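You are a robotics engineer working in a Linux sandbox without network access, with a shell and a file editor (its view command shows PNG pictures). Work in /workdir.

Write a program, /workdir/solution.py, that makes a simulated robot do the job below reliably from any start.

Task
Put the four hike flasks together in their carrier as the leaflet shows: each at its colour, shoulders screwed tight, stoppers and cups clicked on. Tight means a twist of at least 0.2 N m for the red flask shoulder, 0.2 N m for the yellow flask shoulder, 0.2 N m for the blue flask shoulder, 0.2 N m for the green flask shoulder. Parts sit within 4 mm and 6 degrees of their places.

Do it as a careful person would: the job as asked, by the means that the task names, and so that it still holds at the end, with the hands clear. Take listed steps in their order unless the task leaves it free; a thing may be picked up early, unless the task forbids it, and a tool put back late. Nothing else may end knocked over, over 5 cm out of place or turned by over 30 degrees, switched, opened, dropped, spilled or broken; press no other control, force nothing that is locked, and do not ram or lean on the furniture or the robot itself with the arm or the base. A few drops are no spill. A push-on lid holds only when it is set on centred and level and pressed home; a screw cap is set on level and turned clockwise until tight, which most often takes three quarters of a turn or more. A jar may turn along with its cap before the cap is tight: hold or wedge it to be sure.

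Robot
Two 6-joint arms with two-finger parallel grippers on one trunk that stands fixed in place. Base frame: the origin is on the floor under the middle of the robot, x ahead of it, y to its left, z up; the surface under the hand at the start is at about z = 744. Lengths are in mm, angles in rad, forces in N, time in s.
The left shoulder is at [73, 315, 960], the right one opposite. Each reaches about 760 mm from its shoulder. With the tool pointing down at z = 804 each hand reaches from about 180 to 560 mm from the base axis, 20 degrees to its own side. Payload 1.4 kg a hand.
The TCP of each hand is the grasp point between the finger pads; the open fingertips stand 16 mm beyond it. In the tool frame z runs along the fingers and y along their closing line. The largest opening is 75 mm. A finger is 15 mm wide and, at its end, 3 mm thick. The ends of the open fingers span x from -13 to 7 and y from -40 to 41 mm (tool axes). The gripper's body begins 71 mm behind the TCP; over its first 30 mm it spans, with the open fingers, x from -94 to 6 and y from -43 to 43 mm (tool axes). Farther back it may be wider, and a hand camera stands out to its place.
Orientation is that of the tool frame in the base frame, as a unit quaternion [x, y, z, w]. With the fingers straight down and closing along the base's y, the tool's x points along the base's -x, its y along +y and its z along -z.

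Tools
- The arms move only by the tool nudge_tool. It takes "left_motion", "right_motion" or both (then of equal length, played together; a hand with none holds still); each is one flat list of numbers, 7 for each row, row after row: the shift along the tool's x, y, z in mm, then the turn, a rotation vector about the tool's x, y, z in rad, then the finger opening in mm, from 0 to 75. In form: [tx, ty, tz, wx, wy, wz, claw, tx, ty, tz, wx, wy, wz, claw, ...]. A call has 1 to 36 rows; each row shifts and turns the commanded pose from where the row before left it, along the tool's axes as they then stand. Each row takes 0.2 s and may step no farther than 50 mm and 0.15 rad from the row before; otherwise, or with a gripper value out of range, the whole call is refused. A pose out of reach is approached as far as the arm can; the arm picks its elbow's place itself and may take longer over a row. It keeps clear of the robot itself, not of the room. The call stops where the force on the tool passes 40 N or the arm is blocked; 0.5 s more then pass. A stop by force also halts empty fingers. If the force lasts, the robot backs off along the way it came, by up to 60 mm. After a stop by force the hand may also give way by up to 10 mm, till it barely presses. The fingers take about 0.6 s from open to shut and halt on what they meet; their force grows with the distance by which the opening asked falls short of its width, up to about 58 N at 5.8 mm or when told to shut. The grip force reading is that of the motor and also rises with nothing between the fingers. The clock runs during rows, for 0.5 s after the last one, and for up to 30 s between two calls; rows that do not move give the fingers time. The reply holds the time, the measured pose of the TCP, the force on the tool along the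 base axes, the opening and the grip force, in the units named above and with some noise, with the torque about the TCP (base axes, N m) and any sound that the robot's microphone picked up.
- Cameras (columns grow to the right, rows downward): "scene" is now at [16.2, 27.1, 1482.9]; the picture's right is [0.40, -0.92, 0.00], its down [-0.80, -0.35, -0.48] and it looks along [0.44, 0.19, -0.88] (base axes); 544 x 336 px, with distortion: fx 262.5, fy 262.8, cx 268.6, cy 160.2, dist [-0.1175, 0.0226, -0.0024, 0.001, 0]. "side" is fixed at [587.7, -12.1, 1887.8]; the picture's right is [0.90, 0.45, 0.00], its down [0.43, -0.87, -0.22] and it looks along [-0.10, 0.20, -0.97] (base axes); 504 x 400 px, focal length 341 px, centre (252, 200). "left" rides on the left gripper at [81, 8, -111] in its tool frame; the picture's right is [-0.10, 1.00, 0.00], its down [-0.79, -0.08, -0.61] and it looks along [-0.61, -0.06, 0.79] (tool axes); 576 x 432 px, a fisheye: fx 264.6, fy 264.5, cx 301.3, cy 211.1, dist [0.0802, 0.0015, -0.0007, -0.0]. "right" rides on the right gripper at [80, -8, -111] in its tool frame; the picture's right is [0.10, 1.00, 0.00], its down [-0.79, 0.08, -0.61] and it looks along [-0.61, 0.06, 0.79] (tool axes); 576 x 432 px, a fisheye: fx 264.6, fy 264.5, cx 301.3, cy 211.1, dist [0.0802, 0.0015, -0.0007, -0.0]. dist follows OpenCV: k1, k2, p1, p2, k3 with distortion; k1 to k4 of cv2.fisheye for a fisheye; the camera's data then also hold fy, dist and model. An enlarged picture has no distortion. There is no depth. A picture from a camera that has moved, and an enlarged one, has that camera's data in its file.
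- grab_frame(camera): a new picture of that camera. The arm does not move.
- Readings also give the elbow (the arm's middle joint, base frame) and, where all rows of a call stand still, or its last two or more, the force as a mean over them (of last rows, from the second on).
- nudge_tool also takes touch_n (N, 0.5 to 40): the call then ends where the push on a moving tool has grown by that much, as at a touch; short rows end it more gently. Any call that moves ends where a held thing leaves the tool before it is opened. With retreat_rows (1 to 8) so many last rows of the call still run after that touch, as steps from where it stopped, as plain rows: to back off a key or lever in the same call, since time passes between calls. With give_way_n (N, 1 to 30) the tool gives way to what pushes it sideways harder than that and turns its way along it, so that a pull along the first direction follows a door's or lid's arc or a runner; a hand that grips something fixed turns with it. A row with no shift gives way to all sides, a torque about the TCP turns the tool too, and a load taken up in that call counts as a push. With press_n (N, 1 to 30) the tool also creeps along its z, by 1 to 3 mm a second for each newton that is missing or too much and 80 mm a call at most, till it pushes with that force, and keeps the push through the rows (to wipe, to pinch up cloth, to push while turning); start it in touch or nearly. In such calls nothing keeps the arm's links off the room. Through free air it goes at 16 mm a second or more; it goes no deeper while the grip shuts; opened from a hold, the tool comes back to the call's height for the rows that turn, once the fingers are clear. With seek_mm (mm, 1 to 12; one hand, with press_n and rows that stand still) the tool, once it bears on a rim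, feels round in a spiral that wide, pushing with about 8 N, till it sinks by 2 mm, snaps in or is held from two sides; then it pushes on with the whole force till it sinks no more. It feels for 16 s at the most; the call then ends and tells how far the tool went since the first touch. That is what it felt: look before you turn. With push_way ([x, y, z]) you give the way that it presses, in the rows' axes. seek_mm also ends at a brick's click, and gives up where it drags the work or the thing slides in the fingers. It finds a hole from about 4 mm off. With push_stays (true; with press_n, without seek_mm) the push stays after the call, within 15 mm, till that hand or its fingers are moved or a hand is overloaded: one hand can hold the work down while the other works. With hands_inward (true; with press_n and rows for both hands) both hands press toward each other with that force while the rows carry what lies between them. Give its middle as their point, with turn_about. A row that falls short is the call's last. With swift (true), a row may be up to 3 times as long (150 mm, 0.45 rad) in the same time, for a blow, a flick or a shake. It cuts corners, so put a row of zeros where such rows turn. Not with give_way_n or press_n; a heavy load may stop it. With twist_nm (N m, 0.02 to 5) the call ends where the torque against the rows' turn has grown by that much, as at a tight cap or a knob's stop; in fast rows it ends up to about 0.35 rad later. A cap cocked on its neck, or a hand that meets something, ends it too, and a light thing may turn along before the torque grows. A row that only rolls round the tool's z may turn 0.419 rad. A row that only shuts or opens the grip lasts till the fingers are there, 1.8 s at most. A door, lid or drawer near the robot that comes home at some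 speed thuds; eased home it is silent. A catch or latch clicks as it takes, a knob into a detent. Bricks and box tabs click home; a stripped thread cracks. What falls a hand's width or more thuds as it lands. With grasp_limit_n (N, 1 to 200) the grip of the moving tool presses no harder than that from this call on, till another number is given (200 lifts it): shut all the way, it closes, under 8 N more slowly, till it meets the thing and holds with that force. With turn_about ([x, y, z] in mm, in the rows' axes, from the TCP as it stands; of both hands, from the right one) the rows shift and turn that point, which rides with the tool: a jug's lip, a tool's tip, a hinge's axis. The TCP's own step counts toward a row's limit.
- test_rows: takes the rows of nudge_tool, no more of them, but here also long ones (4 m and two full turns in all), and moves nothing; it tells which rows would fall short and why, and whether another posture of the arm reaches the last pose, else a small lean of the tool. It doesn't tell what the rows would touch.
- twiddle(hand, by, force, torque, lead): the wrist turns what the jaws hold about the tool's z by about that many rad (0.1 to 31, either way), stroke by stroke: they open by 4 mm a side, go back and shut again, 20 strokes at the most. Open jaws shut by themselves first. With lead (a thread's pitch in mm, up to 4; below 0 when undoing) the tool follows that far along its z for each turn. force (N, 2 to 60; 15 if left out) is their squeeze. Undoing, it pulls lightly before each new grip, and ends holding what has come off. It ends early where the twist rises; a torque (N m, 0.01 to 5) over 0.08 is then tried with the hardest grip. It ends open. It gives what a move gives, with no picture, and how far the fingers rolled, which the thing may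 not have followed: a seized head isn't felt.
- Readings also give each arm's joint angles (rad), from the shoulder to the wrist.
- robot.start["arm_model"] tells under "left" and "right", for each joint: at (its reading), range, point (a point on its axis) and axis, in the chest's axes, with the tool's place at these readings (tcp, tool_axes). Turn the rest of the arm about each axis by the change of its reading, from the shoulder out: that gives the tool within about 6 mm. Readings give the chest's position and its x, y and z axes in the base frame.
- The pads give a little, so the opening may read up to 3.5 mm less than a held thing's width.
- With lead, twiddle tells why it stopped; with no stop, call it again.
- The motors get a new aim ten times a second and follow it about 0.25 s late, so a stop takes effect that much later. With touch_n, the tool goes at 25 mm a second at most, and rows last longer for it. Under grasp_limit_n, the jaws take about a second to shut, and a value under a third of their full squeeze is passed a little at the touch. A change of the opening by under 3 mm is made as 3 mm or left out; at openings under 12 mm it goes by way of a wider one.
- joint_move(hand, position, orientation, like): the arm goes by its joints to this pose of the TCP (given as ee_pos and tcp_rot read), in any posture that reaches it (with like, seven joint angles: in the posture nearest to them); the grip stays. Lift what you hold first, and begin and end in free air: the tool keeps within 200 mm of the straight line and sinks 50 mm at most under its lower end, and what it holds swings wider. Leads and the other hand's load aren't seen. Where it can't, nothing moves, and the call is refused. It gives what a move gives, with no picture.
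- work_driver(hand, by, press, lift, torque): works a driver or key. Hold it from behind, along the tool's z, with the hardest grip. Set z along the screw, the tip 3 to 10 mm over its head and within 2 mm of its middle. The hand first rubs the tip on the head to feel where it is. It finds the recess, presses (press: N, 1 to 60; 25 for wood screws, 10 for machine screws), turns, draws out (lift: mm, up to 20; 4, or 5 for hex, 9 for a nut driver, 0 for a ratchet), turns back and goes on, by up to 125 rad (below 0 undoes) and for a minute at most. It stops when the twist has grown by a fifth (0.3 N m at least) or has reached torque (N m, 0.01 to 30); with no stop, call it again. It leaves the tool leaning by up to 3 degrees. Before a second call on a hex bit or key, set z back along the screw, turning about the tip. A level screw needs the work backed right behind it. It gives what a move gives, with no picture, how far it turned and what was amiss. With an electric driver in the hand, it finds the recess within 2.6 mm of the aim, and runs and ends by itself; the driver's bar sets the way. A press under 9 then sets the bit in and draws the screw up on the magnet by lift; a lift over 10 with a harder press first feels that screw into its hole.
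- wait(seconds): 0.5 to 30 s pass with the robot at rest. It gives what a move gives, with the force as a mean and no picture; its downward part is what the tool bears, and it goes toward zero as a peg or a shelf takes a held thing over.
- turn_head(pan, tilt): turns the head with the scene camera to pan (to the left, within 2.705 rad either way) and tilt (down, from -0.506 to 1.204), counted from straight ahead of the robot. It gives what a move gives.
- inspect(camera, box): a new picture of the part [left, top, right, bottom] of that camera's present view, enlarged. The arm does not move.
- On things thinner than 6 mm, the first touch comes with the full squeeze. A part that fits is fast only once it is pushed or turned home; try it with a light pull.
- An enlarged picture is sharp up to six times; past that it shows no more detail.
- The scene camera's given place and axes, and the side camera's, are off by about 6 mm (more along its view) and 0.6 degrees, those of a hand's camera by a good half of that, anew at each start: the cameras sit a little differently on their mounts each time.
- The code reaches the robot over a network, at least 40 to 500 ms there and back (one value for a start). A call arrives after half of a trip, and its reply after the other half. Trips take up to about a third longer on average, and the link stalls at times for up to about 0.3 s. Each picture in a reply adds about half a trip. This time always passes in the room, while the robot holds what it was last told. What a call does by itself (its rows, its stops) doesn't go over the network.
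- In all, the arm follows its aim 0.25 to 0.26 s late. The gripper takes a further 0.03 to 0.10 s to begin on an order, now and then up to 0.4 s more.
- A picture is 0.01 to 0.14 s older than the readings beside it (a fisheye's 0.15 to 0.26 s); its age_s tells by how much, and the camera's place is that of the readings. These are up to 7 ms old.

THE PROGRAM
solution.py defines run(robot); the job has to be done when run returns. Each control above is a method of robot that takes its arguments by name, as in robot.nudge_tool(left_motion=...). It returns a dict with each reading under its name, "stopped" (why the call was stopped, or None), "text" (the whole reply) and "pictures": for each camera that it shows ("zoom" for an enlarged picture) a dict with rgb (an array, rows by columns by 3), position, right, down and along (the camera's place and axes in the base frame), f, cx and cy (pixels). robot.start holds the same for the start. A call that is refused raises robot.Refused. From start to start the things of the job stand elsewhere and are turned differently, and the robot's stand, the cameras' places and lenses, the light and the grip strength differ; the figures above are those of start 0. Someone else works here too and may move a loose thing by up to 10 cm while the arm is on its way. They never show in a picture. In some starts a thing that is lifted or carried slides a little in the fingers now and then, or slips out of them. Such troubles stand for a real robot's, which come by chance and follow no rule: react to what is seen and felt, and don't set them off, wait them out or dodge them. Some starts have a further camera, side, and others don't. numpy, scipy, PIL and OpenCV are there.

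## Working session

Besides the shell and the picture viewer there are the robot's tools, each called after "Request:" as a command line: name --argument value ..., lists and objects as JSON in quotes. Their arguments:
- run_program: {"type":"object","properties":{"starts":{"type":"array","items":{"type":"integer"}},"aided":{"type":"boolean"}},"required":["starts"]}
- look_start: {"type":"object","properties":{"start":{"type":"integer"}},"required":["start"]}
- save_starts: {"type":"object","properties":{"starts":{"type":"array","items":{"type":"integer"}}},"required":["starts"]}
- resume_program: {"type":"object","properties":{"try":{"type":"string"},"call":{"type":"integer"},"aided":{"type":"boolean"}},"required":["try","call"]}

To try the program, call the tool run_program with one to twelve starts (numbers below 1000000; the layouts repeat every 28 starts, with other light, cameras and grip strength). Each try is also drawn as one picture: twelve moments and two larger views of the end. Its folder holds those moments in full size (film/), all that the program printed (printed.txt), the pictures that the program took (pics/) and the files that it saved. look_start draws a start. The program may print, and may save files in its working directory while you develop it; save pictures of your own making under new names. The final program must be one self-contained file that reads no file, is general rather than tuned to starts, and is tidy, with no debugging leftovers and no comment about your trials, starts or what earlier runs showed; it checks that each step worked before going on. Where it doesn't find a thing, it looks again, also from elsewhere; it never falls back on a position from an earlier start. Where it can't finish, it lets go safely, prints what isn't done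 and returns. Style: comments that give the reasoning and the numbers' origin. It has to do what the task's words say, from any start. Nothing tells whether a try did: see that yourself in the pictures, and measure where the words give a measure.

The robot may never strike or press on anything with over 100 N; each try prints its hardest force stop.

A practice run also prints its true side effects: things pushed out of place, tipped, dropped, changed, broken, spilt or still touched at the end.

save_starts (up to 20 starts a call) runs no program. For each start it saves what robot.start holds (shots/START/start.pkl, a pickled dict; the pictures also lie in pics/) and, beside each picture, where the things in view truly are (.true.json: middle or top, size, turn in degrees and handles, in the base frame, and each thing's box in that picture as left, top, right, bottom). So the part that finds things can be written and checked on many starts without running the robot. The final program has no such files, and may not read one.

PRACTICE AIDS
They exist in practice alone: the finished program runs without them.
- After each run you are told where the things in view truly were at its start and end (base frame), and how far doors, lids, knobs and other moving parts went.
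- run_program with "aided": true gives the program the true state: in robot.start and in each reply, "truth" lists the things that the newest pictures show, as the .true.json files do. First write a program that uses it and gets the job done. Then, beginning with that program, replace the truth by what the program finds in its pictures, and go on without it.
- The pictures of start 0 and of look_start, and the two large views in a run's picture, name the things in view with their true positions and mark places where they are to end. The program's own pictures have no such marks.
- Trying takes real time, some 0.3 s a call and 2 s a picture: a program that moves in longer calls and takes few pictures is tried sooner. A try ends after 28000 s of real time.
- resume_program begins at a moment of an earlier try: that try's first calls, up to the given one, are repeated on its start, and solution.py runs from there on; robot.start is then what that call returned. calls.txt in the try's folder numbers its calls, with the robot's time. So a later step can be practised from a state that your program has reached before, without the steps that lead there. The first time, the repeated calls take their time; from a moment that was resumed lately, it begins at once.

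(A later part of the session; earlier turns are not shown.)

Request:
run_program --starts '[658,687,716,745,774]'

```text
start 658: the program ran to its end; ended at 4107 s after 1439 calls; force stops 0; side effects: none; picture: runs/075_start658/film.png
truly, at the start (base frame, mm): flask carrier middle [627.0, 33.0, 754.0], turned -105.0 degrees; red flask case middle [542.0, 502.0, 797.0], turned 140.0 degrees; flask liner middle [598.0, -187.0, 807.0], turned 117.0 degrees; yellow flask case middle [514.0, 367.0, 797.0], turned -13.0 degrees; flask liner middle [683.0, -203.0, 807.0], turned 69.0 degrees; blue flask case middle [759.0, 508.0, 797.0], turned -22.0 degrees; flask liner middle [326.0, -377.0, 807.0], turned -8.0 degrees; green flask case middle [607.0, 334.0, 797.0], turned -73.0 degrees; flask liner middle [359.0, -234.0, 807.0], turned 113.0 degrees; red flask shoulder middle [422.0, 421.0, 754.0], turned -4.0 degrees; flask stopper middle [465.0, 179.0, 749.0], turned -84.0 degrees; red flask cup middle [479.0, -316.0, 758.0], turned 10.0 degrees; yellow flask shoulder middle [388.0, 187.0, 754.0], turned 71.0 degrees; flask stopper middle [524.0, 174.0, 749.0], turned -86.0 degrees; yellow flask cup middle [481.0, -198.0, 758.0], turned 14.0 degrees; blue flask shoulder middle [443.0, 545.0, 754.0], turned 66.0 degrees
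truly, at the end (base frame, mm): flask carrier middle [627.0, 33.0, 754.0], turned -105.0 degrees; red flask case middle [667.0, 147.0, 804.0], turned -28.0 degrees; flask liner middle [603.0, -85.0, 819.0], turned -30.0 degrees; yellow flask case middle [647.0, 69.0, 804.0], turned -172.0 degrees; flask liner middle [667.0, 147.0, 819.0], turned 8.0 degrees; blue flask case middle [625.0, -8.0, 804.0], turned 141.0 degrees; flask liner middle [646.0, 70.0, 819.0], turned -29.0 degrees; green flask case middle [604.0, -85.0, 804.0], turned 36.0 degrees; flask liner middle [624.0, -8.0, 819.0], turned 25.0 degrees; red flask shoulder middle [667.0, 147.0, 875.0], turned -164.0 degrees; flask stopper middle [624.0, -8.0, 894.0], turned -94.0 degrees; red flask cup middle [667.0, 147.0, 895.0], turned 83.0 degrees; yellow flask shoulder middle [647.0, 69.0, 875.0], turned -36.0 degrees; flask stopper middle [646.0, 70.0, 894.0], turned -89.0 degrees; yellow flask cup middle [647.0, 69.0, 895.0], turned 36.0 degrees; blue flask shoulder middle [625.0, -8.0, 875.0], turned -121.0 degrees
The green shoulder is tightened with 0.40 N m.
The blue shoulder is tightened with 0.45 N m.
The yellow shoulder is tightened with 0.52 N m.
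The red shoulder is tightened with 0.44 N m.
The red flask is done.
The yellow flask is done.
The blue flask is done.
The green flask is done.

start 687: the program ran to its end; ended at 3262 s after 1228 calls; force stops 0; side effects: none; picture: runs/075_start687/film.png
truly, at the start (base frame, mm): flask carrier middle [632.0, 204.0, 750.0], turned -91.0 degrees; red flask case middle [750.0, 306.0, 793.0], turned -36.0 degrees; flask liner middle [703.0, -186.0, 803.0], turned -85.0 degrees; yellow flask case middle [525.0, 531.0, 793.0], turned 79.0 degrees; flask liner middle [510.0, -119.0, 803.0], turned 168.0 degrees; blue flask case middle [672.0, 657.0, 793.0], turned 19.0 degrees; flask liner middle [591.0, -12.0, 803.0], turned 70.0 degrees; green flask case middle [716.0, 495.0, 793.0], turned -156.0 degrees; flask liner middle [456.0, -262.0, 803.0], turned -89.0 degrees; red flask shoulder middle [440.0, 494.0, 750.0], turned 2.0 degrees; flask stopper middle [496.0, 310.0, 745.0], turned -89.0 degrees; red flask cup middle [424.0, -134.0, 754.0], turned -99.0 degrees; yellow flask shoulder middle [409.0, 294.0, 750.0], turned -107.0 degrees; flask stopper middle [485.0, 246.0, 745.0], turned 162.0 degrees; yellow flask cup middle [420.0, -46.0, 754.0], turned -109.0 degrees; blue flask shoulder middle [527.0, 662.0, 750.0], turned 14.0 degrees
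truly, at the end (base frame, mm): flask carrier middle [631.0, 204.0, 750.0], turned -91.0 degrees; red flask case middle [643.0, 324.0, 800.0], turned 174.0 degrees; flask liner middle [644.0, 324.0, 815.0], turned -138.0 degrees; yellow flask case middle [641.0, 244.0, 800.0], turned -79.0 degrees; flask liner middle [637.0, 84.0, 815.0], turned 86.0 degrees; blue flask case middle [639.0, 165.0, 800.0], turned -133.0 degrees; flask liner middle [639.0, 165.0, 815.0], turned -43.0 degrees; green flask case middle [637.0, 84.0, 800.0], turned 48.0 degrees; flask liner middle [640.0, 244.0, 815.0], turned -175.0 degrees; red flask shoulder middle [643.0, 324.0, 870.0], turned -132.0 degrees; flask stopper middle [639.0, 165.0, 889.0], turned -96.0 degrees; red flask cup middle [643.0, 324.0, 891.0], turned -40.0 degrees; yellow flask shoulder middle [641.0, 244.0, 870.0], turned 128.0 degrees; flask stopper middle [640.0, 244.0, 889.0], turned -180.0 degrees; yellow flask cup middle [641.0, 244.0, 891.0], turned -32.0 degrees; blue flask shoulder middle [639.0, 165.0, 870.0], turned -150.0 degrees
The green shoulder is tightened with 0.47 N m.
The red shoulder is tightened with 0.42 N m.
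The yellow shoulder is tightened with 0.44 N m.
The blue shoulder is tightened with 0.42 N m.
Mishap: the left arm stopped in row 7 (left hand): the held thing left the tool; the commanded pose is now the measured one.
The red flask is done.
The yellow flask is done.
The blue flask is done.
The green flask is done.

start 716: the program ran to its end; ended at 2465 s after 989 calls; force stops 0; side effects: none; picture: runs/075_start716/film.png
truly, at the start (base frame, mm): flask carrier middle [546.0, 352.0, 753.0], turned 87.0 degrees; red flask case middle [619.0, 781.0, 796.0], turned -143.0 degrees; flask liner middle [611.0, -189.0, 806.0], turned -87.0 degrees; yellow flask case middle [461.0, 600.0, 796.0], turned 146.0 degrees; flask liner middle [444.0, 149.0, 806.0], turned -91.0 degrees; blue flask case middle [459.0, 737.0, 796.0], turned -71.0 degrees; flask liner middle [567.0, 6.0, 806.0], turned -92.0 degrees; green flask case middle [617.0, 625.0, 796.0], turned -178.0 degrees; flask liner middle [562.0, -96.0, 806.0], turned -180.0 degrees; red flask shoulder middle [250.0, 582.0, 753.0], turned -54.0 degrees; flask stopper middle [414.0, 455.0, 748.0], turned -72.0 degrees; red flask cup middle [353.0, -100.0, 757.0], turned 129.0 degrees; yellow flask shoulder middle [291.0, 303.0, 753.0], turned -106.0 degrees; flask stopper middle [408.0, 377.0, 748.0], turned 109.0 degrees; yellow flask cup middle [298.0, -4.0, 757.0], turned 42.0 degrees; blue flask shoulder middle [330.0, 746.0, 753.0], turned -70.0 degrees
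truly, at the end (base frame, mm): flask carrier middle [545.0, 352.0, 753.0], turned 86.0 degrees; red flask case middle [527.0, 234.0, 803.0], turned -101.0 degrees; flask liner middle [532.0, 314.0, 818.0], turned 173.0 degrees; yellow flask case middle [532.0, 314.0, 803.0], turned -94.0 degrees; flask liner middle [542.0, 472.0, 818.0], turned 122.0 degrees; blue flask case middle [537.0, 393.0, 803.0], turned -9.0 degrees; flask liner middle [537.0, 393.0, 818.0], turned 137.0 degrees; green flask case middle [542.0, 472.0, 803.0], turned -88.0 degrees; flask liner middle [527.0, 234.0, 818.0], turned 7.0 degrees; red flask shoulder middle [527.0, 234.0, 874.0], turned 49.0 degrees; flask stopper middle [542.0, 472.0, 893.0], turned -63.0 degrees; red flask cup middle [527.0, 234.0, 894.0], turned 133.0 degrees; yellow flask shoulder middle [532.0, 314.0, 874.0], turned -29.0 degrees; flask stopper middle [532.0, 314.0, 893.0], turned 122.0 degrees; yellow flask cup middle [532.0, 314.0, 894.0], turned 169.0 degrees; blue flask shoulder middle [537.0, 393.0, 874.0], turned 41.0 degrees
The red shoulder is tightened with 0.49 N m.
The blue shoulder is tightened with 0.39 N m.
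The green shoulder is tightened with 0.36 N m.
The yellow shoulder is tightened with 0.42 N m.
Mishap: the stopper is no longer where it was.
The red flask is done.
The yellow flask is done.
The blue flask is done.
The green flask is done.

start 745: the program ran to its end; ended at 2633 s after 1063 calls; force stops 0; side effects: none; picture: runs/075_start745/film.png
truly, at the start (base frame, mm): flask carrier middle [516.0, 206.0, 751.0], turned -86.0 degrees; red flask case middle [543.0, 521.0, 794.0], turned -97.0 degrees; flask liner middle [626.0, 223.0, 804.0], turned 138.0 degrees; yellow flask case middle [379.0, 527.0, 794.0], turned 71.0 degrees; flask liner middle [487.0, -135.0, 804.0], turned 117.0 degrees; blue flask case middle [585.0, 657.0, 794.0], turned -82.0 degrees; flask liner middle [525.0, -46.0, 804.0], turned 31.0 degrees; green flask case middle [464.0, 705.0, 794.0], turned -36.0 degrees; flask liner middle [322.0, -74.0, 804.0], turned 10.0 degrees; red flask shoulder middle [281.0, 455.0, 751.0], turned 84.0 degrees; flask stopper middle [415.0, 304.0, 746.0], turned -72.0 degrees; red flask cup middle [488.0, -271.0, 755.0], turned -171.0 degrees; yellow flask shoulder middle [319.0, 213.0, 751.0], turned -7.0 degrees; flask stopper middle [423.0, 224.0, 746.0], turned -77.0 degrees; yellow flask cup middle [389.0, -175.0, 755.0], turned 132.0 degrees; blue flask shoulder middle [348.0, 674.0, 751.0], turned 141.0 degrees
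truly, at the end (base frame, mm): flask carrier middle [515.0, 206.0, 751.0], turned -86.0 degrees; red flask case middle [516.0, 327.0, 801.0], turned -3.0 degrees; flask liner middle [521.0, 247.0, 816.0], turned 4.0 degrees; yellow flask case middle [522.0, 247.0, 801.0], turned -99.0 degrees; flask liner middle [516.0, 327.0, 816.0], turned -33.0 degrees; blue flask case middle [527.0, 166.0, 801.0], turned -5.0 degrees; flask liner middle [528.0, 167.0, 816.0], turned -174.0 degrees; green flask case middle [533.0, 87.0, 801.0], turned 53.0 degrees; red flask shoulder middle [516.0, 327.0, 871.0], turned 161.0 degrees; flask stopper middle [532.0, 87.0, 890.0], turned -120.0 degrees; red flask cup middle [516.0, 327.0, 892.0], turned -154.0 degrees; yellow flask shoulder middle [522.0, 247.0, 871.0], turned -119.0 degrees; flask stopper middle [521.0, 247.0, 890.0], turned -116.0 degrees; yellow flask cup middle [522.0, 247.0, 892.0], turned 137.0 degrees; blue flask shoulder middle [527.0, 166.0, 871.0], turned -148.0 degrees; flask stopper middle [528.0, 167.0, 890.0], turned -136.0 degrees
Mishap: the left arm stopped in row 6 (left hand): the held thing left the tool; the commanded pose is now the measured one.
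The red shoulder is tightened with 0.44 N m.
The blue shoulder is tightened with 0.44 N m.
The yellow shoulder is tightened with 0.51 N m.
The green shoulder is tightened with 0.50 N m.
The red flask is done.
The yellow flask is done.
The blue flask is done.
The green flask is done.

start 774: the program ran to its end; ended at 2922 s after 1187 calls; force stops 0; side effects: none; picture: runs/075_start774/film.png
truly, at the start (base frame, mm): flask carrier middle [486.0, 237.0, 760.0], turned -83.0 degrees; red flask case middle [353.0, 675.0, 803.0], turned 23.0 degrees; flask liner middle [622.0, -138.0, 813.0], turned -88.0 degrees; yellow flask case middle [522.0, 482.0, 803.0], turned 97.0 degrees; flask liner middle [516.0, -66.0, 813.0], turned -145.0 degrees; blue flask case middle [316.0, 783.0, 803.0], turned 144.0 degrees; flask liner middle [540.0, 22.0, 813.0], turned 150.0 degrees; green flask case middle [569.0, 669.0, 803.0], turned 95.0 degrees; flask liner middle [492.0, -163.0, 813.0], turned -167.0 degrees; red flask shoulder middle [428.0, 550.0, 760.0], turned 14.0 degrees; flask stopper middle [337.0, 371.0, 755.0], turned -110.0 degrees; red flask cup middle [388.0, -207.0, 764.0], turned 171.0 degrees; yellow flask shoulder middle [289.0, 283.0, 760.0], turned 16.0 degrees; flask stopper middle [362.0, 271.0, 755.0], turned -81.0 degrees; yellow flask cup middle [369.0, 20.0, 764.0], turned 25.0 degrees; blue flask shoulder middle [236.0, 597.0, 760.0], turned 152.0 degrees
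truly, at the end (base frame, mm): flask carrier middle [485.0, 237.0, 760.0], turned -83.0 degrees; red flask case middle [480.0, 358.0, 810.0], turned 133.0 degrees; flask liner middle [479.0, 358.0, 825.0], turned 121.0 degrees; yellow flask case middle [490.0, 279.0, 810.0], turned -107.0 degrees; flask liner middle [500.0, 198.0, 825.0], turned 21.0 degrees; blue flask case middle [501.0, 199.0, 810.0], turned -123.0 degrees; flask liner middle [510.0, 119.0, 825.0], turned 40.0 degrees; green flask case middle [510.0, 119.0, 810.0], turned -19.0 degrees; flask liner middle [489.0, 280.0, 825.0], turned 90.0 degrees; red flask shoulder middle [480.0, 358.0, 881.0], turned 122.0 degrees; flask stopper middle [479.0, 358.0, 900.0], turned -95.0 degrees; red flask cup middle [480.0, 358.0, 901.0], turned -179.0 degrees; yellow flask shoulder middle [490.0, 279.0, 881.0], turned -113.0 degrees; flask stopper middle [500.0, 198.0, 900.0], turned -121.0 degrees; yellow flask cup middle [490.0, 279.0, 901.0], turned 0.0 degrees; blue flask shoulder middle [501.0, 199.0, 881.0], turned -133.0 degrees
The red shoulder is tightened with 0.47 N m.
The blue shoulder is tightened with 0.41 N m.
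The yellow shoulder is tightened with 0.44 N m.
The green shoulder is tightened with 0.40 N m.
Mishap: the stopper is no longer where it was.
The red flask is done.
The yellow flask is done.
The blue flask is done.
The green flask is done.
```

```bash
cd /workdir; cat dev/ends.py; python dev/ends.py /tmp/out.png runs/075_*
```

```text
import sys,glob,os,json,cv2,numpy as np,re
# montage of the last film frame of each run
ims=[]
for d in sys.argv[2:]:
    f=sorted(glob.glob(d+'/film/*.png'))[-1]; im=cv2.imread(f); h,w=im.shape[:2]
    im=cv2.resize(im,(640,int(640*h/w))); cv2.putText(im,d[-12:],(4,16),0,.6,(255,255,255),2); ims.append(im)
while len(ims)%2: ims.append(ims[0]*0)
cv2.imwrite(sys.argv[1],np.vstack([np.hstack(ims[i:i+2]) for i in range(0,len(ims),2)]))
```

View /tmp/out.png

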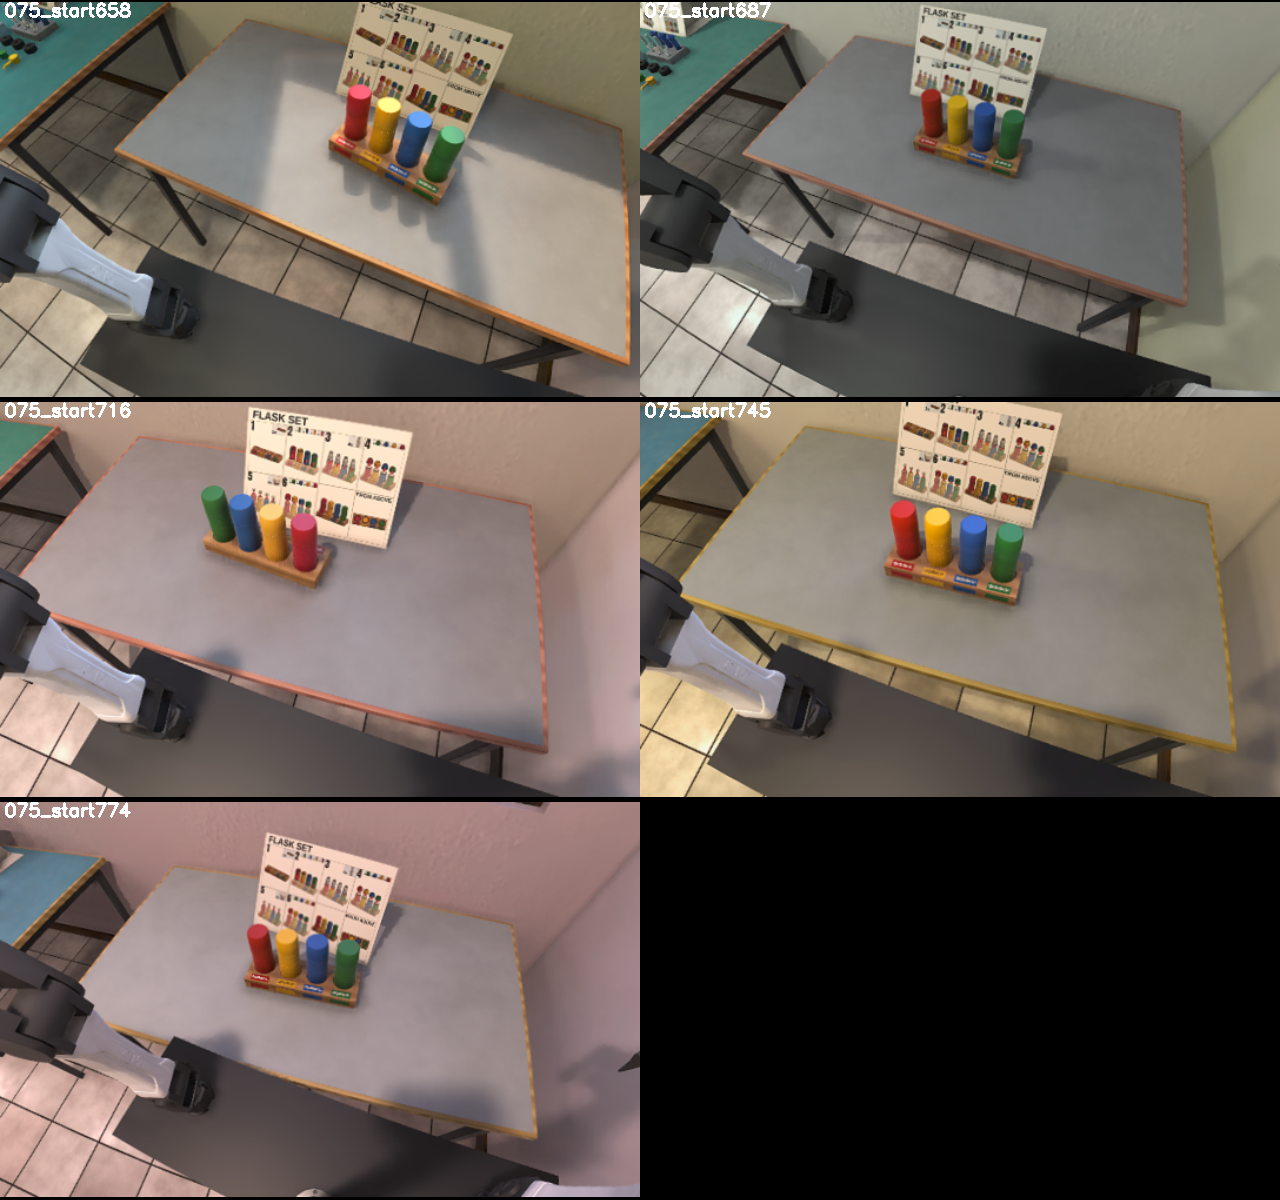

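View /workdir/runs/075_start745/film.png

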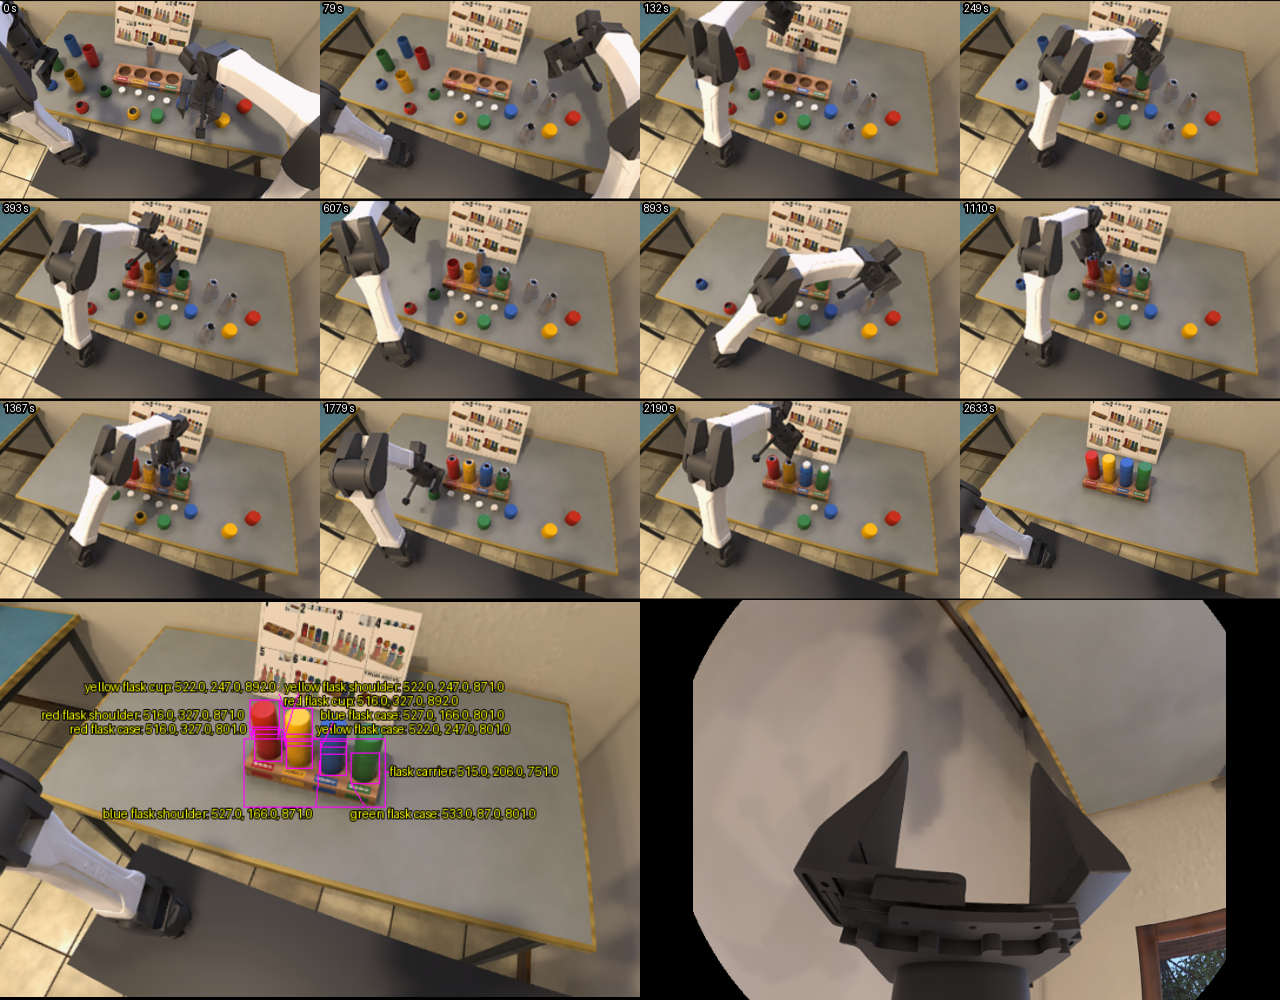

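```bash
cd /workdir; python - <<'E'
import cv2,glob,numpy as np
F=sorted(glob.glob('runs/075_start745/film/*.png')); ims=[]
for f in F[5:11]:
    im=cv2.imread(f); h,w=im.shape[:2]; ims.append(cv2.resize(im[int(.15*h):int(.55*h),int(.3*w):int(.7*w)],(520,320),interpolation=cv2.INTER_CUBIC))
cv2.imwrite('/tmp/a.png',np.vstack([np.hstack(ims[:3]),np.hstack(ims[3:])]))
E
cmp solution.py /tmp/final_v5.py && echo same
```

```text
same
```

View /tmp/a.png

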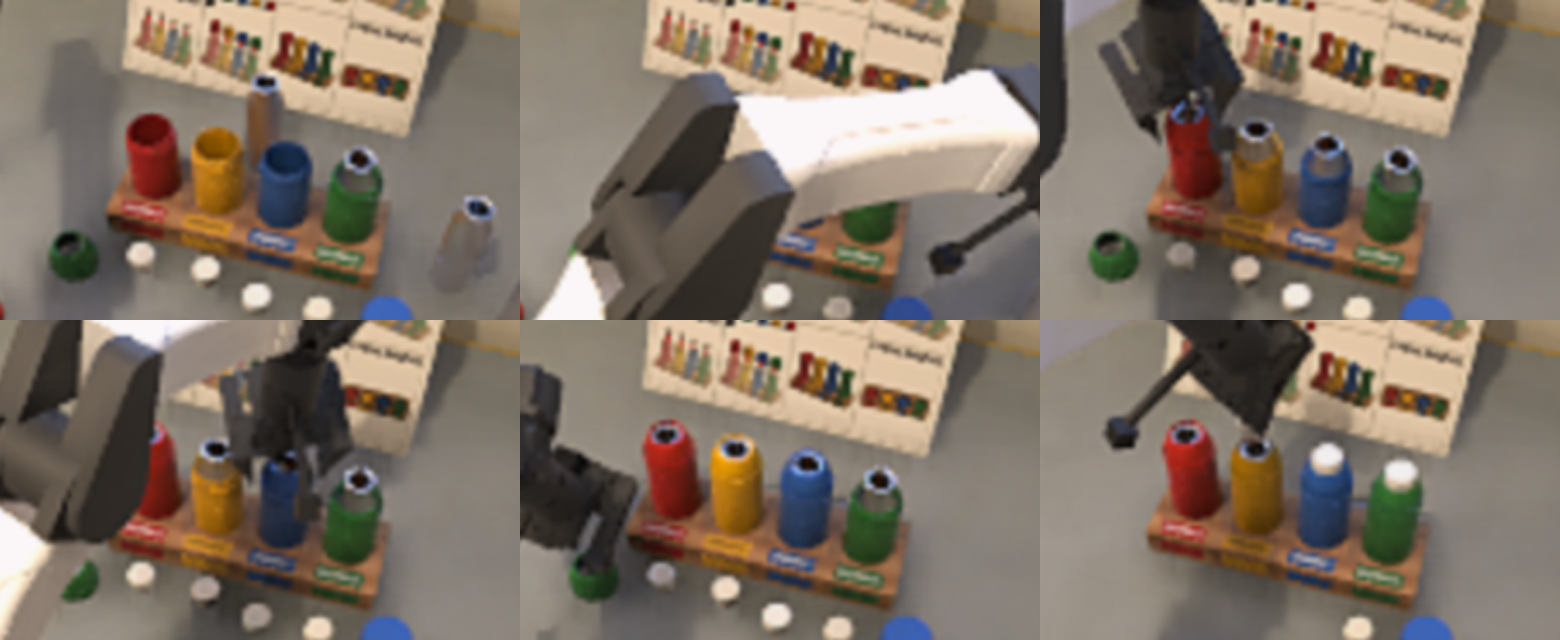

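Request:
run_program --starts '[804,833,863,892,921,951]'

```text
start 804: the program ran to its end; ended at 2823 s after 1149 calls; force stops 0; side effects: none; picture: runs/076_start804/film.png
truly, at the start (base frame, mm): flask carrier middle [579.0, 141.0, 768.0], turned -88.0 degrees; red flask case middle [421.0, 591.0, 810.0], turned 139.0 degrees; flask liner middle [569.0, -90.0, 821.0], turned 107.0 degrees; yellow flask case middle [748.0, 487.0, 810.0], turned 169.0 degrees; flask liner middle [622.0, -276.0, 821.0], turned 135.0 degrees; blue flask case middle [721.0, 374.0, 810.0], turned -131.0 degrees; flask liner middle [479.0, -154.0, 821.0], turned 49.0 degrees; green flask case middle [662.0, 582.0, 810.0], turned 112.0 degrees; flask liner middle [450.0, -251.0, 821.0], turned 96.0 degrees; red flask shoulder middle [393.0, 405.0, 768.0], turned 101.0 degrees; flask stopper middle [476.0, 238.0, 763.0], turned 172.0 degrees; red flask cup middle [357.0, -338.0, 771.0], turned 73.0 degrees; yellow flask shoulder middle [362.0, 172.0, 768.0], turned -30.0 degrees; flask stopper middle [446.0, 155.0, 763.0], turned -94.0 degrees; yellow flask cup middle [376.0, -151.0, 771.0], turned 65.0 degrees; blue flask shoulder middle [363.0, 495.0, 768.0], turned 87.0 degrees
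truly, at the end (base frame, mm): flask carrier middle [578.0, 141.0, 768.0], turned -88.0 degrees; red flask case middle [583.0, 262.0, 817.0], turned -74.0 degrees; flask liner middle [589.0, 102.0, 833.0], turned -42.0 degrees; yellow flask case middle [587.0, 182.0, 817.0], turned 9.0 degrees; flask liner middle [583.0, 261.0, 833.0], turned 32.0 degrees; blue flask case middle [589.0, 102.0, 817.0], turned 29.0 degrees; flask liner middle [592.0, 22.0, 833.0], turned -74.0 degrees; green flask case middle [592.0, 22.0, 817.0], turned -86.0 degrees; flask liner middle [587.0, 182.0, 833.0], turned 29.0 degrees; red flask shoulder middle [583.0, 262.0, 888.0], turned -99.0 degrees; flask stopper middle [592.0, 22.0, 907.0], turned 145.0 degrees; red flask cup middle [583.0, 262.0, 909.0], turned 133.0 degrees; yellow flask shoulder middle [587.0, 182.0, 888.0], turned -107.0 degrees; flask stopper middle [589.0, 102.0, 907.0], turned -65.0 degrees; yellow flask cup middle [587.0, 182.0, 909.0], turned 95.0 degrees; blue flask shoulder middle [589.0, 102.0, 888.0], turned -123.0 degrees
The green shoulder is tightened with 0.49 N m.
The red shoulder is tightened with 0.50 N m.
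The yellow shoulder is tightened with 0.55 N m.
The blue shoulder is tightened with 0.48 N m.
The red flask is done.
The yellow flask is done.
The blue flask is done.
The green flask is done.

start 833: the program ran to its end; ended at 3197 s after 1175 calls; force stops 0; side effects: none; picture: runs/076_start833/film.png
truly, at the start (base frame, mm): flask carrier middle [579.0, 171.0, 758.0], turned -91.0 degrees; red flask case middle [370.0, 595.0, 801.0], turned -127.0 degrees; flask liner middle [695.0, -197.0, 811.0], turned 44.0 degrees; yellow flask case middle [728.0, 555.0, 801.0], turned 92.0 degrees; flask liner middle [575.0, -236.0, 811.0], turned -136.0 degrees; blue flask case middle [663.0, 697.0, 801.0], turned 154.0 degrees; flask liner middle [531.0, -108.0, 811.0], turned 58.0 degrees; green flask case middle [629.0, 501.0, 801.0], turned -33.0 degrees; flask liner middle [482.0, -221.0, 811.0], turned 58.0 degrees; red flask shoulder middle [492.0, 529.0, 758.0], turned -99.0 degrees; flask stopper middle [414.0, 218.0, 753.0], turned -30.0 degrees; red flask cup middle [388.0, -180.0, 762.0], turned 73.0 degrees; yellow flask shoulder middle [400.0, 310.0, 758.0], turned -158.0 degrees; flask stopper middle [475.0, 283.0, 753.0], turned -107.0 degrees; yellow flask cup middle [388.0, -60.0, 762.0], turned -48.0 degrees; blue flask shoulder middle [549.0, 609.0, 758.0], turned 86.0 degrees
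truly, at the end (base frame, mm): flask carrier middle [578.0, 171.0, 758.0], turned -91.0 degrees; red flask case middle [590.0, 292.0, 808.0], turned 92.0 degrees; flask liner middle [589.0, 212.0, 823.0], turned 1.0 degrees; yellow flask case middle [589.0, 212.0, 808.0], turned -5.0 degrees; flask liner middle [590.0, 292.0, 823.0], turned 176.0 degrees; blue flask case middle [587.0, 132.0, 808.0], turned -57.0 degrees; flask liner middle [585.0, 50.0, 823.0], turned -77.0 degrees; green flask case middle [585.0, 51.0, 808.0], turned 132.0 degrees; flask liner middle [587.0, 132.0, 823.0], turned -31.0 degrees; red flask shoulder middle [590.0, 292.0, 879.0], turned 135.0 degrees; flask stopper middle [585.0, 50.0, 898.0], turned -48.0 degrees; red flask cup middle [590.0, 292.0, 899.0], turned 117.0 degrees; yellow flask shoulder middle [589.0, 212.0, 879.0], turned 104.0 degrees; flask stopper middle [590.0, 292.0, 898.0], turned -109.0 degrees; yellow flask cup middle [589.0, 212.0, 899.0], turned -53.0 degrees; blue flask shoulder middle [587.0, 132.0, 879.0], turned -77.0 degrees
The red shoulder is tightened with 0.45 N m.
Mishap: the yellow shoulder is no longer where it was.
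The yellow shoulder is tightened with 0.51 N m.
The blue shoulder is tightened with 0.53 N m.
The green shoulder is tightened with 0.59 N m.
Mishap: the stopper did not click.
The red flask is done.
The yellow flask is done.
The blue flask is done.
The green flask is done.

start 863: the program ran to its end; ended at 2348 s after 960 calls; force stops 0; side effects: none; picture: runs/076_start863/film.png
truly, at the start (base frame, mm): flask carrier middle [465.0, 140.0, 760.0], turned -90.0 degrees; red flask case middle [476.0, 451.0, 803.0], turned -178.0 degrees; flask liner middle [650.0, -206.0, 813.0], turned -82.0 degrees; yellow flask case middle [600.0, 571.0, 803.0], turned 80.0 degrees; flask liner middle [511.0, -155.0, 813.0], turned 19.0 degrees; blue flask case middle [424.0, 560.0, 803.0], turned 6.0 degrees; flask liner middle [570.0, 130.0, 813.0], turned 25.0 degrees; green flask case middle [567.0, 308.0, 803.0], turned -11.0 degrees; flask liner middle [606.0, -131.0, 813.0], turned -113.0 degrees; red flask shoulder middle [365.0, 424.0, 760.0], turned -8.0 degrees; flask stopper middle [370.0, 278.0, 755.0], turned -82.0 degrees; red flask cup middle [412.0, -147.0, 764.0], turned 43.0 degrees; yellow flask shoulder middle [264.0, 213.0, 760.0], turned -114.0 degrees; flask stopper middle [341.0, 191.0, 755.0], turned -91.0 degrees; yellow flask cup middle [248.0, -158.0, 764.0], turned -81.0 degrees; blue flask shoulder middle [317.0, 569.0, 760.0], turned -36.0 degrees
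truly, at the end (base frame, mm): flask carrier middle [465.0, 140.0, 760.0], turned -90.0 degrees; red flask case middle [474.0, 259.0, 810.0], turned -27.0 degrees; flask liner middle [474.0, 259.0, 825.0], turned 128.0 degrees; yellow flask case middle [474.0, 181.0, 810.0], turned -122.0 degrees; flask liner middle [475.0, 101.0, 825.0], turned 167.0 degrees; blue flask case middle [475.0, 101.0, 810.0], turned 114.0 degrees; flask liner middle [475.0, 21.0, 825.0], turned 163.0 degrees; green flask case middle [475.0, 21.0, 810.0], turned 96.0 degrees; flask liner middle [474.0, 181.0, 825.0], turned 129.0 degrees; red flask shoulder middle [474.0, 259.0, 880.0], turned 112.0 degrees; flask stopper middle [474.0, 181.0, 899.0], turned -127.0 degrees; red flask cup middle [474.0, 259.0, 901.0], turned 49.0 degrees; yellow flask shoulder middle [474.0, 181.0, 880.0], turned 125.0 degrees; flask stopper middle [475.0, 21.0, 899.0], turned -88.0 degrees; yellow flask cup middle [474.0, 181.0, 901.0], turned -64.0 degrees; blue flask shoulder middle [475.0, 101.0, 880.0], turned 27.0 degrees
The red shoulder is tightened with 0.40 N m.
The blue shoulder is tightened with 0.55 N m.
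The yellow shoulder is tightened with 0.45 N m.
The green shoulder is tightened with 0.47 N m.
Mishap: the stopper did not click.
The red flask is done.
The yellow flask is done.
The blue flask is done.
The green flask is done.

start 892: the program ran to its end; ended at 2948 s after 1196 calls; force stops 0; side effects: none; picture: runs/076_start892/film.png
truly, at the start (base frame, mm): flask carrier middle [501.0, 29.0, 768.0], turned -94.0 degrees; red flask case middle [611.0, 545.0, 810.0], turned -100.0 degrees; flask liner middle [547.0, -309.0, 821.0], turned -155.0 degrees; yellow flask case middle [603.0, 440.0, 810.0], turned 117.0 degrees; flask liner middle [496.0, -190.0, 821.0], turned 163.0 degrees; blue flask case middle [551.0, 298.0, 810.0], turned 159.0 degrees; flask liner middle [443.0, -395.0, 821.0], turned 128.0 degrees; green flask case middle [620.0, 27.0, 810.0], turned 174.0 degrees; flask liner middle [643.0, -263.0, 821.0], turned 114.0 degrees; red flask shoulder middle [443.0, 341.0, 768.0], turned -55.0 degrees; flask stopper middle [442.0, 244.0, 763.0], turned -84.0 degrees; red flask cup middle [318.0, -377.0, 771.0], turned -23.0 degrees; yellow flask shoulder middle [349.0, 152.0, 768.0], turned -95.0 degrees; flask stopper middle [409.0, 26.0, 763.0], turned -81.0 degrees; yellow flask cup middle [384.0, -189.0, 771.0], turned -106.0 degrees; blue flask shoulder middle [327.0, 425.0, 768.0], turned 18.0 degrees
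truly, at the end (base frame, mm): flask carrier middle [500.0, 29.0, 768.0], turned -94.0 degrees; red flask case middle [519.0, 149.0, 817.0], turned -33.0 degrees; flask liner middle [507.0, -13.0, 833.0], turned 133.0 degrees; yellow flask case middle [513.0, 69.0, 817.0], turned -99.0 degrees; flask liner middle [518.0, 148.0, 833.0], turned -20.0 degrees; blue flask case middle [507.0, -13.0, 817.0], turned 21.0 degrees; flask liner middle [501.0, -92.0, 833.0], turned 62.0 degrees; green flask case middle [501.0, -91.0, 817.0], turned 75.0 degrees; flask liner middle [513.0, 70.0, 833.0], turned 18.0 degrees; red flask shoulder middle [519.0, 149.0, 888.0], turned 84.0 degrees; flask stopper middle [513.0, 70.0, 907.0], turned -99.0 degrees; red flask cup middle [519.0, 149.0, 909.0], turned 66.0 degrees; yellow flask shoulder middle [513.0, 69.0, 888.0], turned 156.0 degrees; flask stopper middle [518.0, 148.0, 907.0], turned -112.0 degrees; yellow flask cup middle [513.0, 69.0, 909.0], turned -86.0 degrees; blue flask shoulder middle [507.0, -13.0, 888.0], turned -179.0 degrees
Mishap: the left arm stopped in row 6 (left hand): the held thing left the tool; the commanded pose is now the measured one.
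The red shoulder is tightened with 0.55 N m.
The yellow shoulder is tightened with 0.41 N m.
The blue shoulder is tightened with 0.30 N m.
The green shoulder is tightened with 0.51 N m.
Mishap: the blue cup is no longer where it was.
The red flask is done.
The yellow flask is done.
The blue flask is done.
The green flask is done.

start 921: the program ran to its end; ended at 2630 s after 1072 calls; force stops 0; side effects: none; picture: runs/076_start921/film.png
truly, at the start (base frame, mm): flask carrier middle [619.0, 191.0, 762.0], turned -96.0 degrees; red flask case middle [532.0, 685.0, 804.0], turned 68.0 degrees; flask liner middle [504.0, -24.0, 815.0], turned 61.0 degrees; yellow flask case middle [614.0, 477.0, 804.0], turned -48.0 degrees; flask liner middle [596.0, -47.0, 815.0], turned -166.0 degrees; blue flask case middle [687.0, 585.0, 804.0], turned -167.0 degrees; flask liner middle [471.0, -161.0, 815.0], turned 104.0 degrees; green flask case middle [720.0, 479.0, 804.0], turned -104.0 degrees; flask liner middle [308.0, 71.0, 815.0], turned 47.0 degrees; red flask shoulder middle [508.0, 505.0, 762.0], turned 53.0 degrees; flask stopper middle [519.0, 364.0, 757.0], turned 34.0 degrees; red flask cup middle [363.0, -178.0, 765.0], turned -123.0 degrees; yellow flask shoulder middle [356.0, 302.0, 762.0], turned 50.0 degrees; flask stopper middle [465.0, 278.0, 757.0], turned -87.0 degrees; yellow flask cup middle [350.0, -31.0, 765.0], turned -81.0 degrees; blue flask shoulder middle [418.0, 631.0, 762.0], turned -91.0 degrees
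truly, at the end (base frame, mm): flask carrier middle [618.0, 190.0, 762.0], turned -96.0 degrees; red flask case middle [640.0, 308.0, 811.0], turned -108.0 degrees; flask liner middle [614.0, 70.0, 827.0], turned -28.0 degrees; yellow flask case middle [631.0, 228.0, 811.0], turned -161.0 degrees; flask liner middle [631.0, 229.0, 827.0], turned 125.0 degrees; blue flask case middle [623.0, 150.0, 811.0], turned 7.0 degrees; flask liner middle [640.0, 308.0, 827.0], turned 41.0 degrees; green flask case middle [614.0, 70.0, 811.0], turned 106.0 degrees; flask liner middle [623.0, 149.0, 827.0], turned -68.0 degrees; red flask shoulder middle [640.0, 308.0, 882.0], turned -73.0 degrees; flask stopper middle [640.0, 308.0, 901.0], turned 25.0 degrees; red flask cup middle [640.0, 308.0, 903.0], turned -73.0 degrees; yellow flask shoulder middle [631.0, 228.0, 882.0], turned 5.0 degrees; flask stopper middle [614.0, 70.0, 901.0], turned -102.0 degrees; yellow flask cup middle [631.0, 228.0, 903.0], turned -42.0 degrees; blue flask shoulder middle [623.0, 150.0, 882.0], turned 49.0 degrees
The green shoulder is tightened with 0.46 N m.
The red shoulder is tightened with 0.46 N m.
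The yellow shoulder is tightened with 0.49 N m.
The blue shoulder is tightened with 0.44 N m.
The red flask is done.
The yellow flask is done.
The blue flask is done.
The green flask is done.

start 951: the program ran to its end; ended at 2703 s after 1019 calls; force stops 0; side effects: none; picture: runs/076_start951/film.png
truly, at the start (base frame, mm): flask carrier middle [564.0, 313.0, 758.0], turned -80.0 degrees; red flask case middle [448.0, 548.0, 800.0], turned 96.0 degrees; flask liner middle [661.0, -175.0, 811.0], turned -10.0 degrees; yellow flask case middle [581.0, 701.0, 800.0], turned -139.0 degrees; flask liner middle [646.0, -17.0, 811.0], turned -77.0 degrees; blue flask case middle [462.0, 739.0, 800.0], turned -82.0 degrees; flask liner middle [691.0, 68.0, 811.0], turned 15.0 degrees; green flask case middle [572.0, 587.0, 800.0], turned 78.0 degrees; flask liner middle [528.0, 82.0, 811.0], turned 178.0 degrees; red flask shoulder middle [361.0, 604.0, 758.0], turned -96.0 degrees; flask stopper middle [453.0, 406.0, 753.0], turned -93.0 degrees; red flask cup middle [460.0, -254.0, 761.0], turned -141.0 degrees; yellow flask shoulder middle [378.0, 450.0, 758.0], turned -2.0 degrees; flask stopper middle [421.0, 349.0, 753.0], turned -84.0 degrees; yellow flask cup middle [465.0, -42.0, 761.0], turned 52.0 degrees; blue flask shoulder middle [365.0, 751.0, 758.0], turned -129.0 degrees
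truly, at the end (base frame, mm): flask carrier middle [563.0, 312.0, 758.0], turned -80.0 degrees; red flask case middle [553.0, 433.0, 807.0], turned -105.0 degrees; flask liner middle [566.0, 354.0, 823.0], turned -157.0 degrees; yellow flask case middle [566.0, 355.0, 807.0], turned -4.0 degrees; flask liner middle [578.0, 275.0, 823.0], turned 171.0 degrees; blue flask case middle [579.0, 275.0, 807.0], turned 60.0 degrees; flask liner middle [552.0, 434.0, 823.0], turned -121.0 degrees; green flask case middle [593.0, 196.0, 807.0], turned -65.0 degrees; flask liner middle [593.0, 196.0, 823.0], turned 85.0 degrees; red flask shoulder middle [553.0, 433.0, 878.0], turned 63.0 degrees; flask stopper middle [566.0, 354.0, 897.0], turned -106.0 degrees; red flask cup middle [553.0, 433.0, 899.0], turned -116.0 degrees; yellow flask shoulder middle [566.0, 355.0, 878.0], turned 156.0 degrees; flask stopper middle [552.0, 434.0, 897.0], turned -97.0 degrees; yellow flask cup middle [566.0, 355.0, 899.0], turned 61.0 degrees; blue flask shoulder middle [579.0, 275.0, 878.0], turned 49.0 degrees
The red shoulder is tightened with 0.53 N m.
The yellow shoulder is tightened with 0.55 N m.
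The blue shoulder is tightened with 0.40 N m.
The green shoulder is tightened with 0.43 N m.
The red flask is done.
The yellow flask is done.
The blue flask is done.
The green flask is done.
```

```bash
cd /workdir && cmp solution.py /tmp/final_v5.py && echo same && ls -d runs/076_* && python dev/ends.py /tmp/out.png runs/076_* && python -m py_compile solution.py && echo compiled
```

```text
same
runs/076_start804
runs/076_start833
runs/076_start863
runs/076_start892
runs/076_start921
runs/076_start951
compiled
```

View /tmp/out.png

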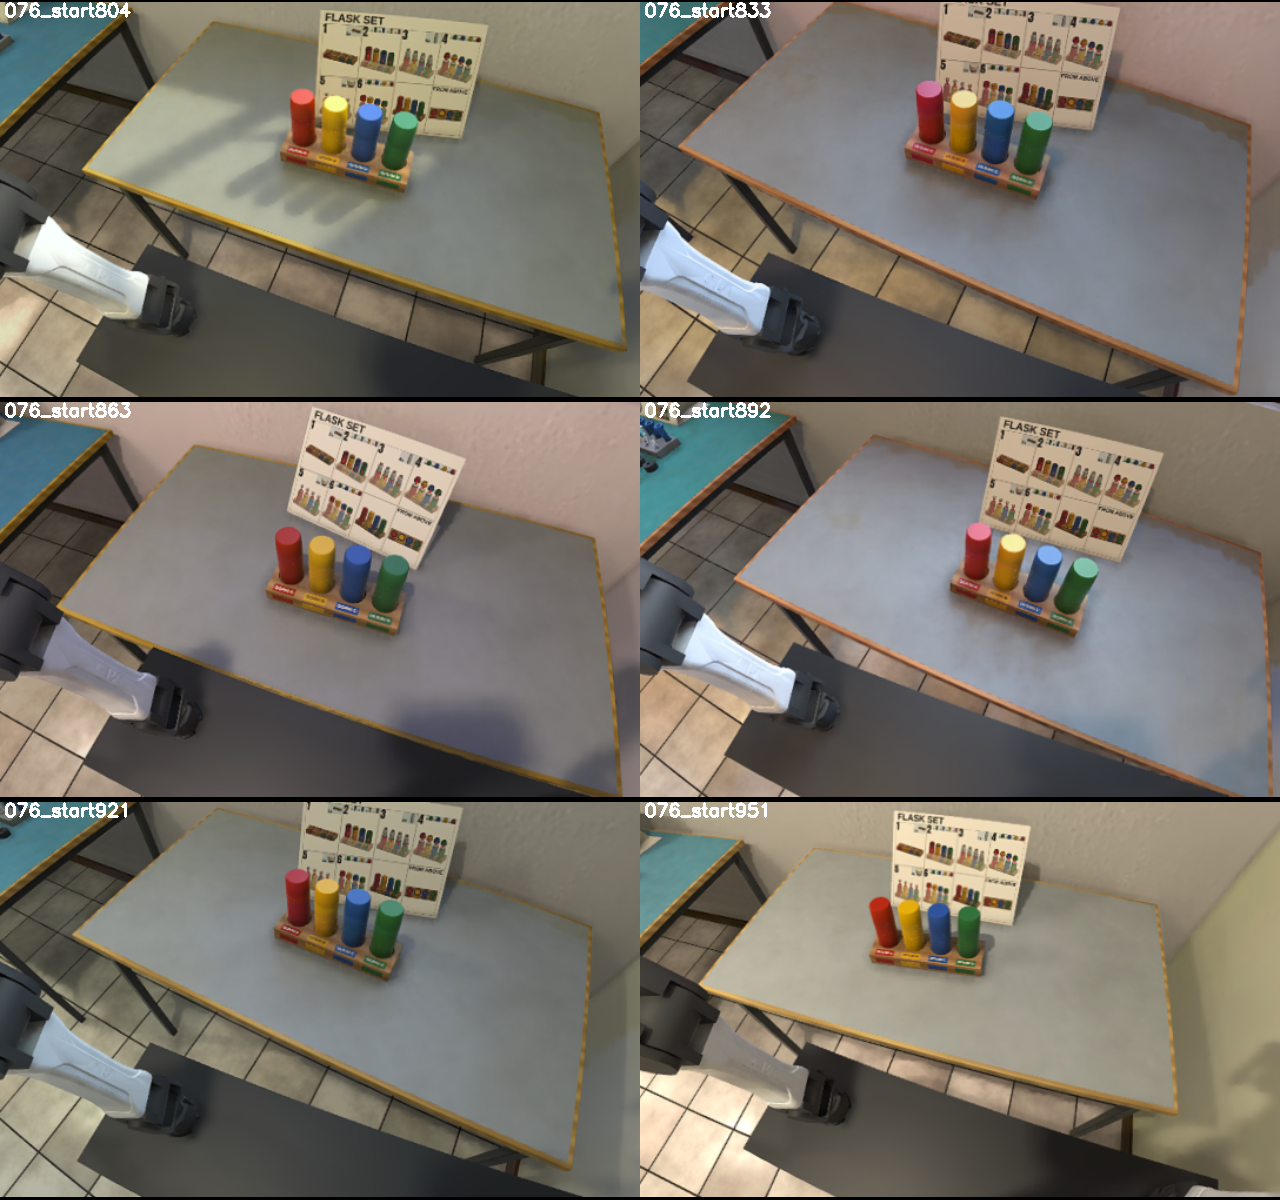

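```bash
cd /workdir && for d in runs/076_*; do echo "== $d"; cat $d/printed.txt | tail -n 30; done
```

```text
== runs/076_start804
The green shoulder is tightened with 0.49 N m.
The red shoulder is tightened with 0.50 N m.
The yellow shoulder is tightened with 0.55 N m.
The blue shoulder is tightened with 0.48 N m.
The red flask is done.
The yellow flask is done.
The blue flask is done.
The green flask is done.
== runs/076_start833
The red shoulder is tightened with 0.45 N m.
Mishap: the yellow shoulder is no longer where it was.
The yellow shoulder is tightened with 0.51 N m.
The blue shoulder is tightened with 0.53 N m.
The green shoulder is tightened with 0.59 N m.
Mishap: the stopper did not click.
The red flask is done.
The yellow flask is done.
The blue flask is done.
The green flask is done.
== runs/076_start863
The red shoulder is tightened with 0.40 N m.
The blue shoulder is tightened with 0.55 N m.
The yellow shoulder is tightened with 0.45 N m.
The green shoulder is tightened with 0.47 N m.
Mishap: the stopper did not click.
The red flask is done.
The yellow flask is done.
The blue flask is done.
The green flask is done.
== runs/076_start892
Mishap: the left arm stopped in row 6 (left hand): the held thing left the tool; the commanded pose is now the measured one.
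The red shoulder is tightened with 0.55 N m.
The yellow shoulder is tightened with 0.41 N m.
The blue shoulder is tightened with 0.30 N m.
The green shoulder is tightened with 0.51 N m.
Mishap: the blue cup is no longer where it was.
The red flask is done.
The yellow flask is done.
The blue flask is done.
The green flask is done.
== runs/076_start921
The green shoulder is tightened with 0.46 N m.
The red shoulder is tightened with 0.46 N m.
The yellow shoulder is tightened with 0.49 N m.
The blue shoulder is tightened with 0.44 N m.
The red flask is done.
The yellow flask is done.
The blue flask is done.
The green flask is done.
== runs/076_start951
The red shoulder is tightened with 0.53 N m.
The yellow shoulder is tightened with 0.55 N m.
The blue shoulder is tightened with 0.40 N m.
The green shoulder is tightened with 0.43 N m.
The red flask is done.
The yellow flask is done.
The blue flask is done.
The green flask is done.
```

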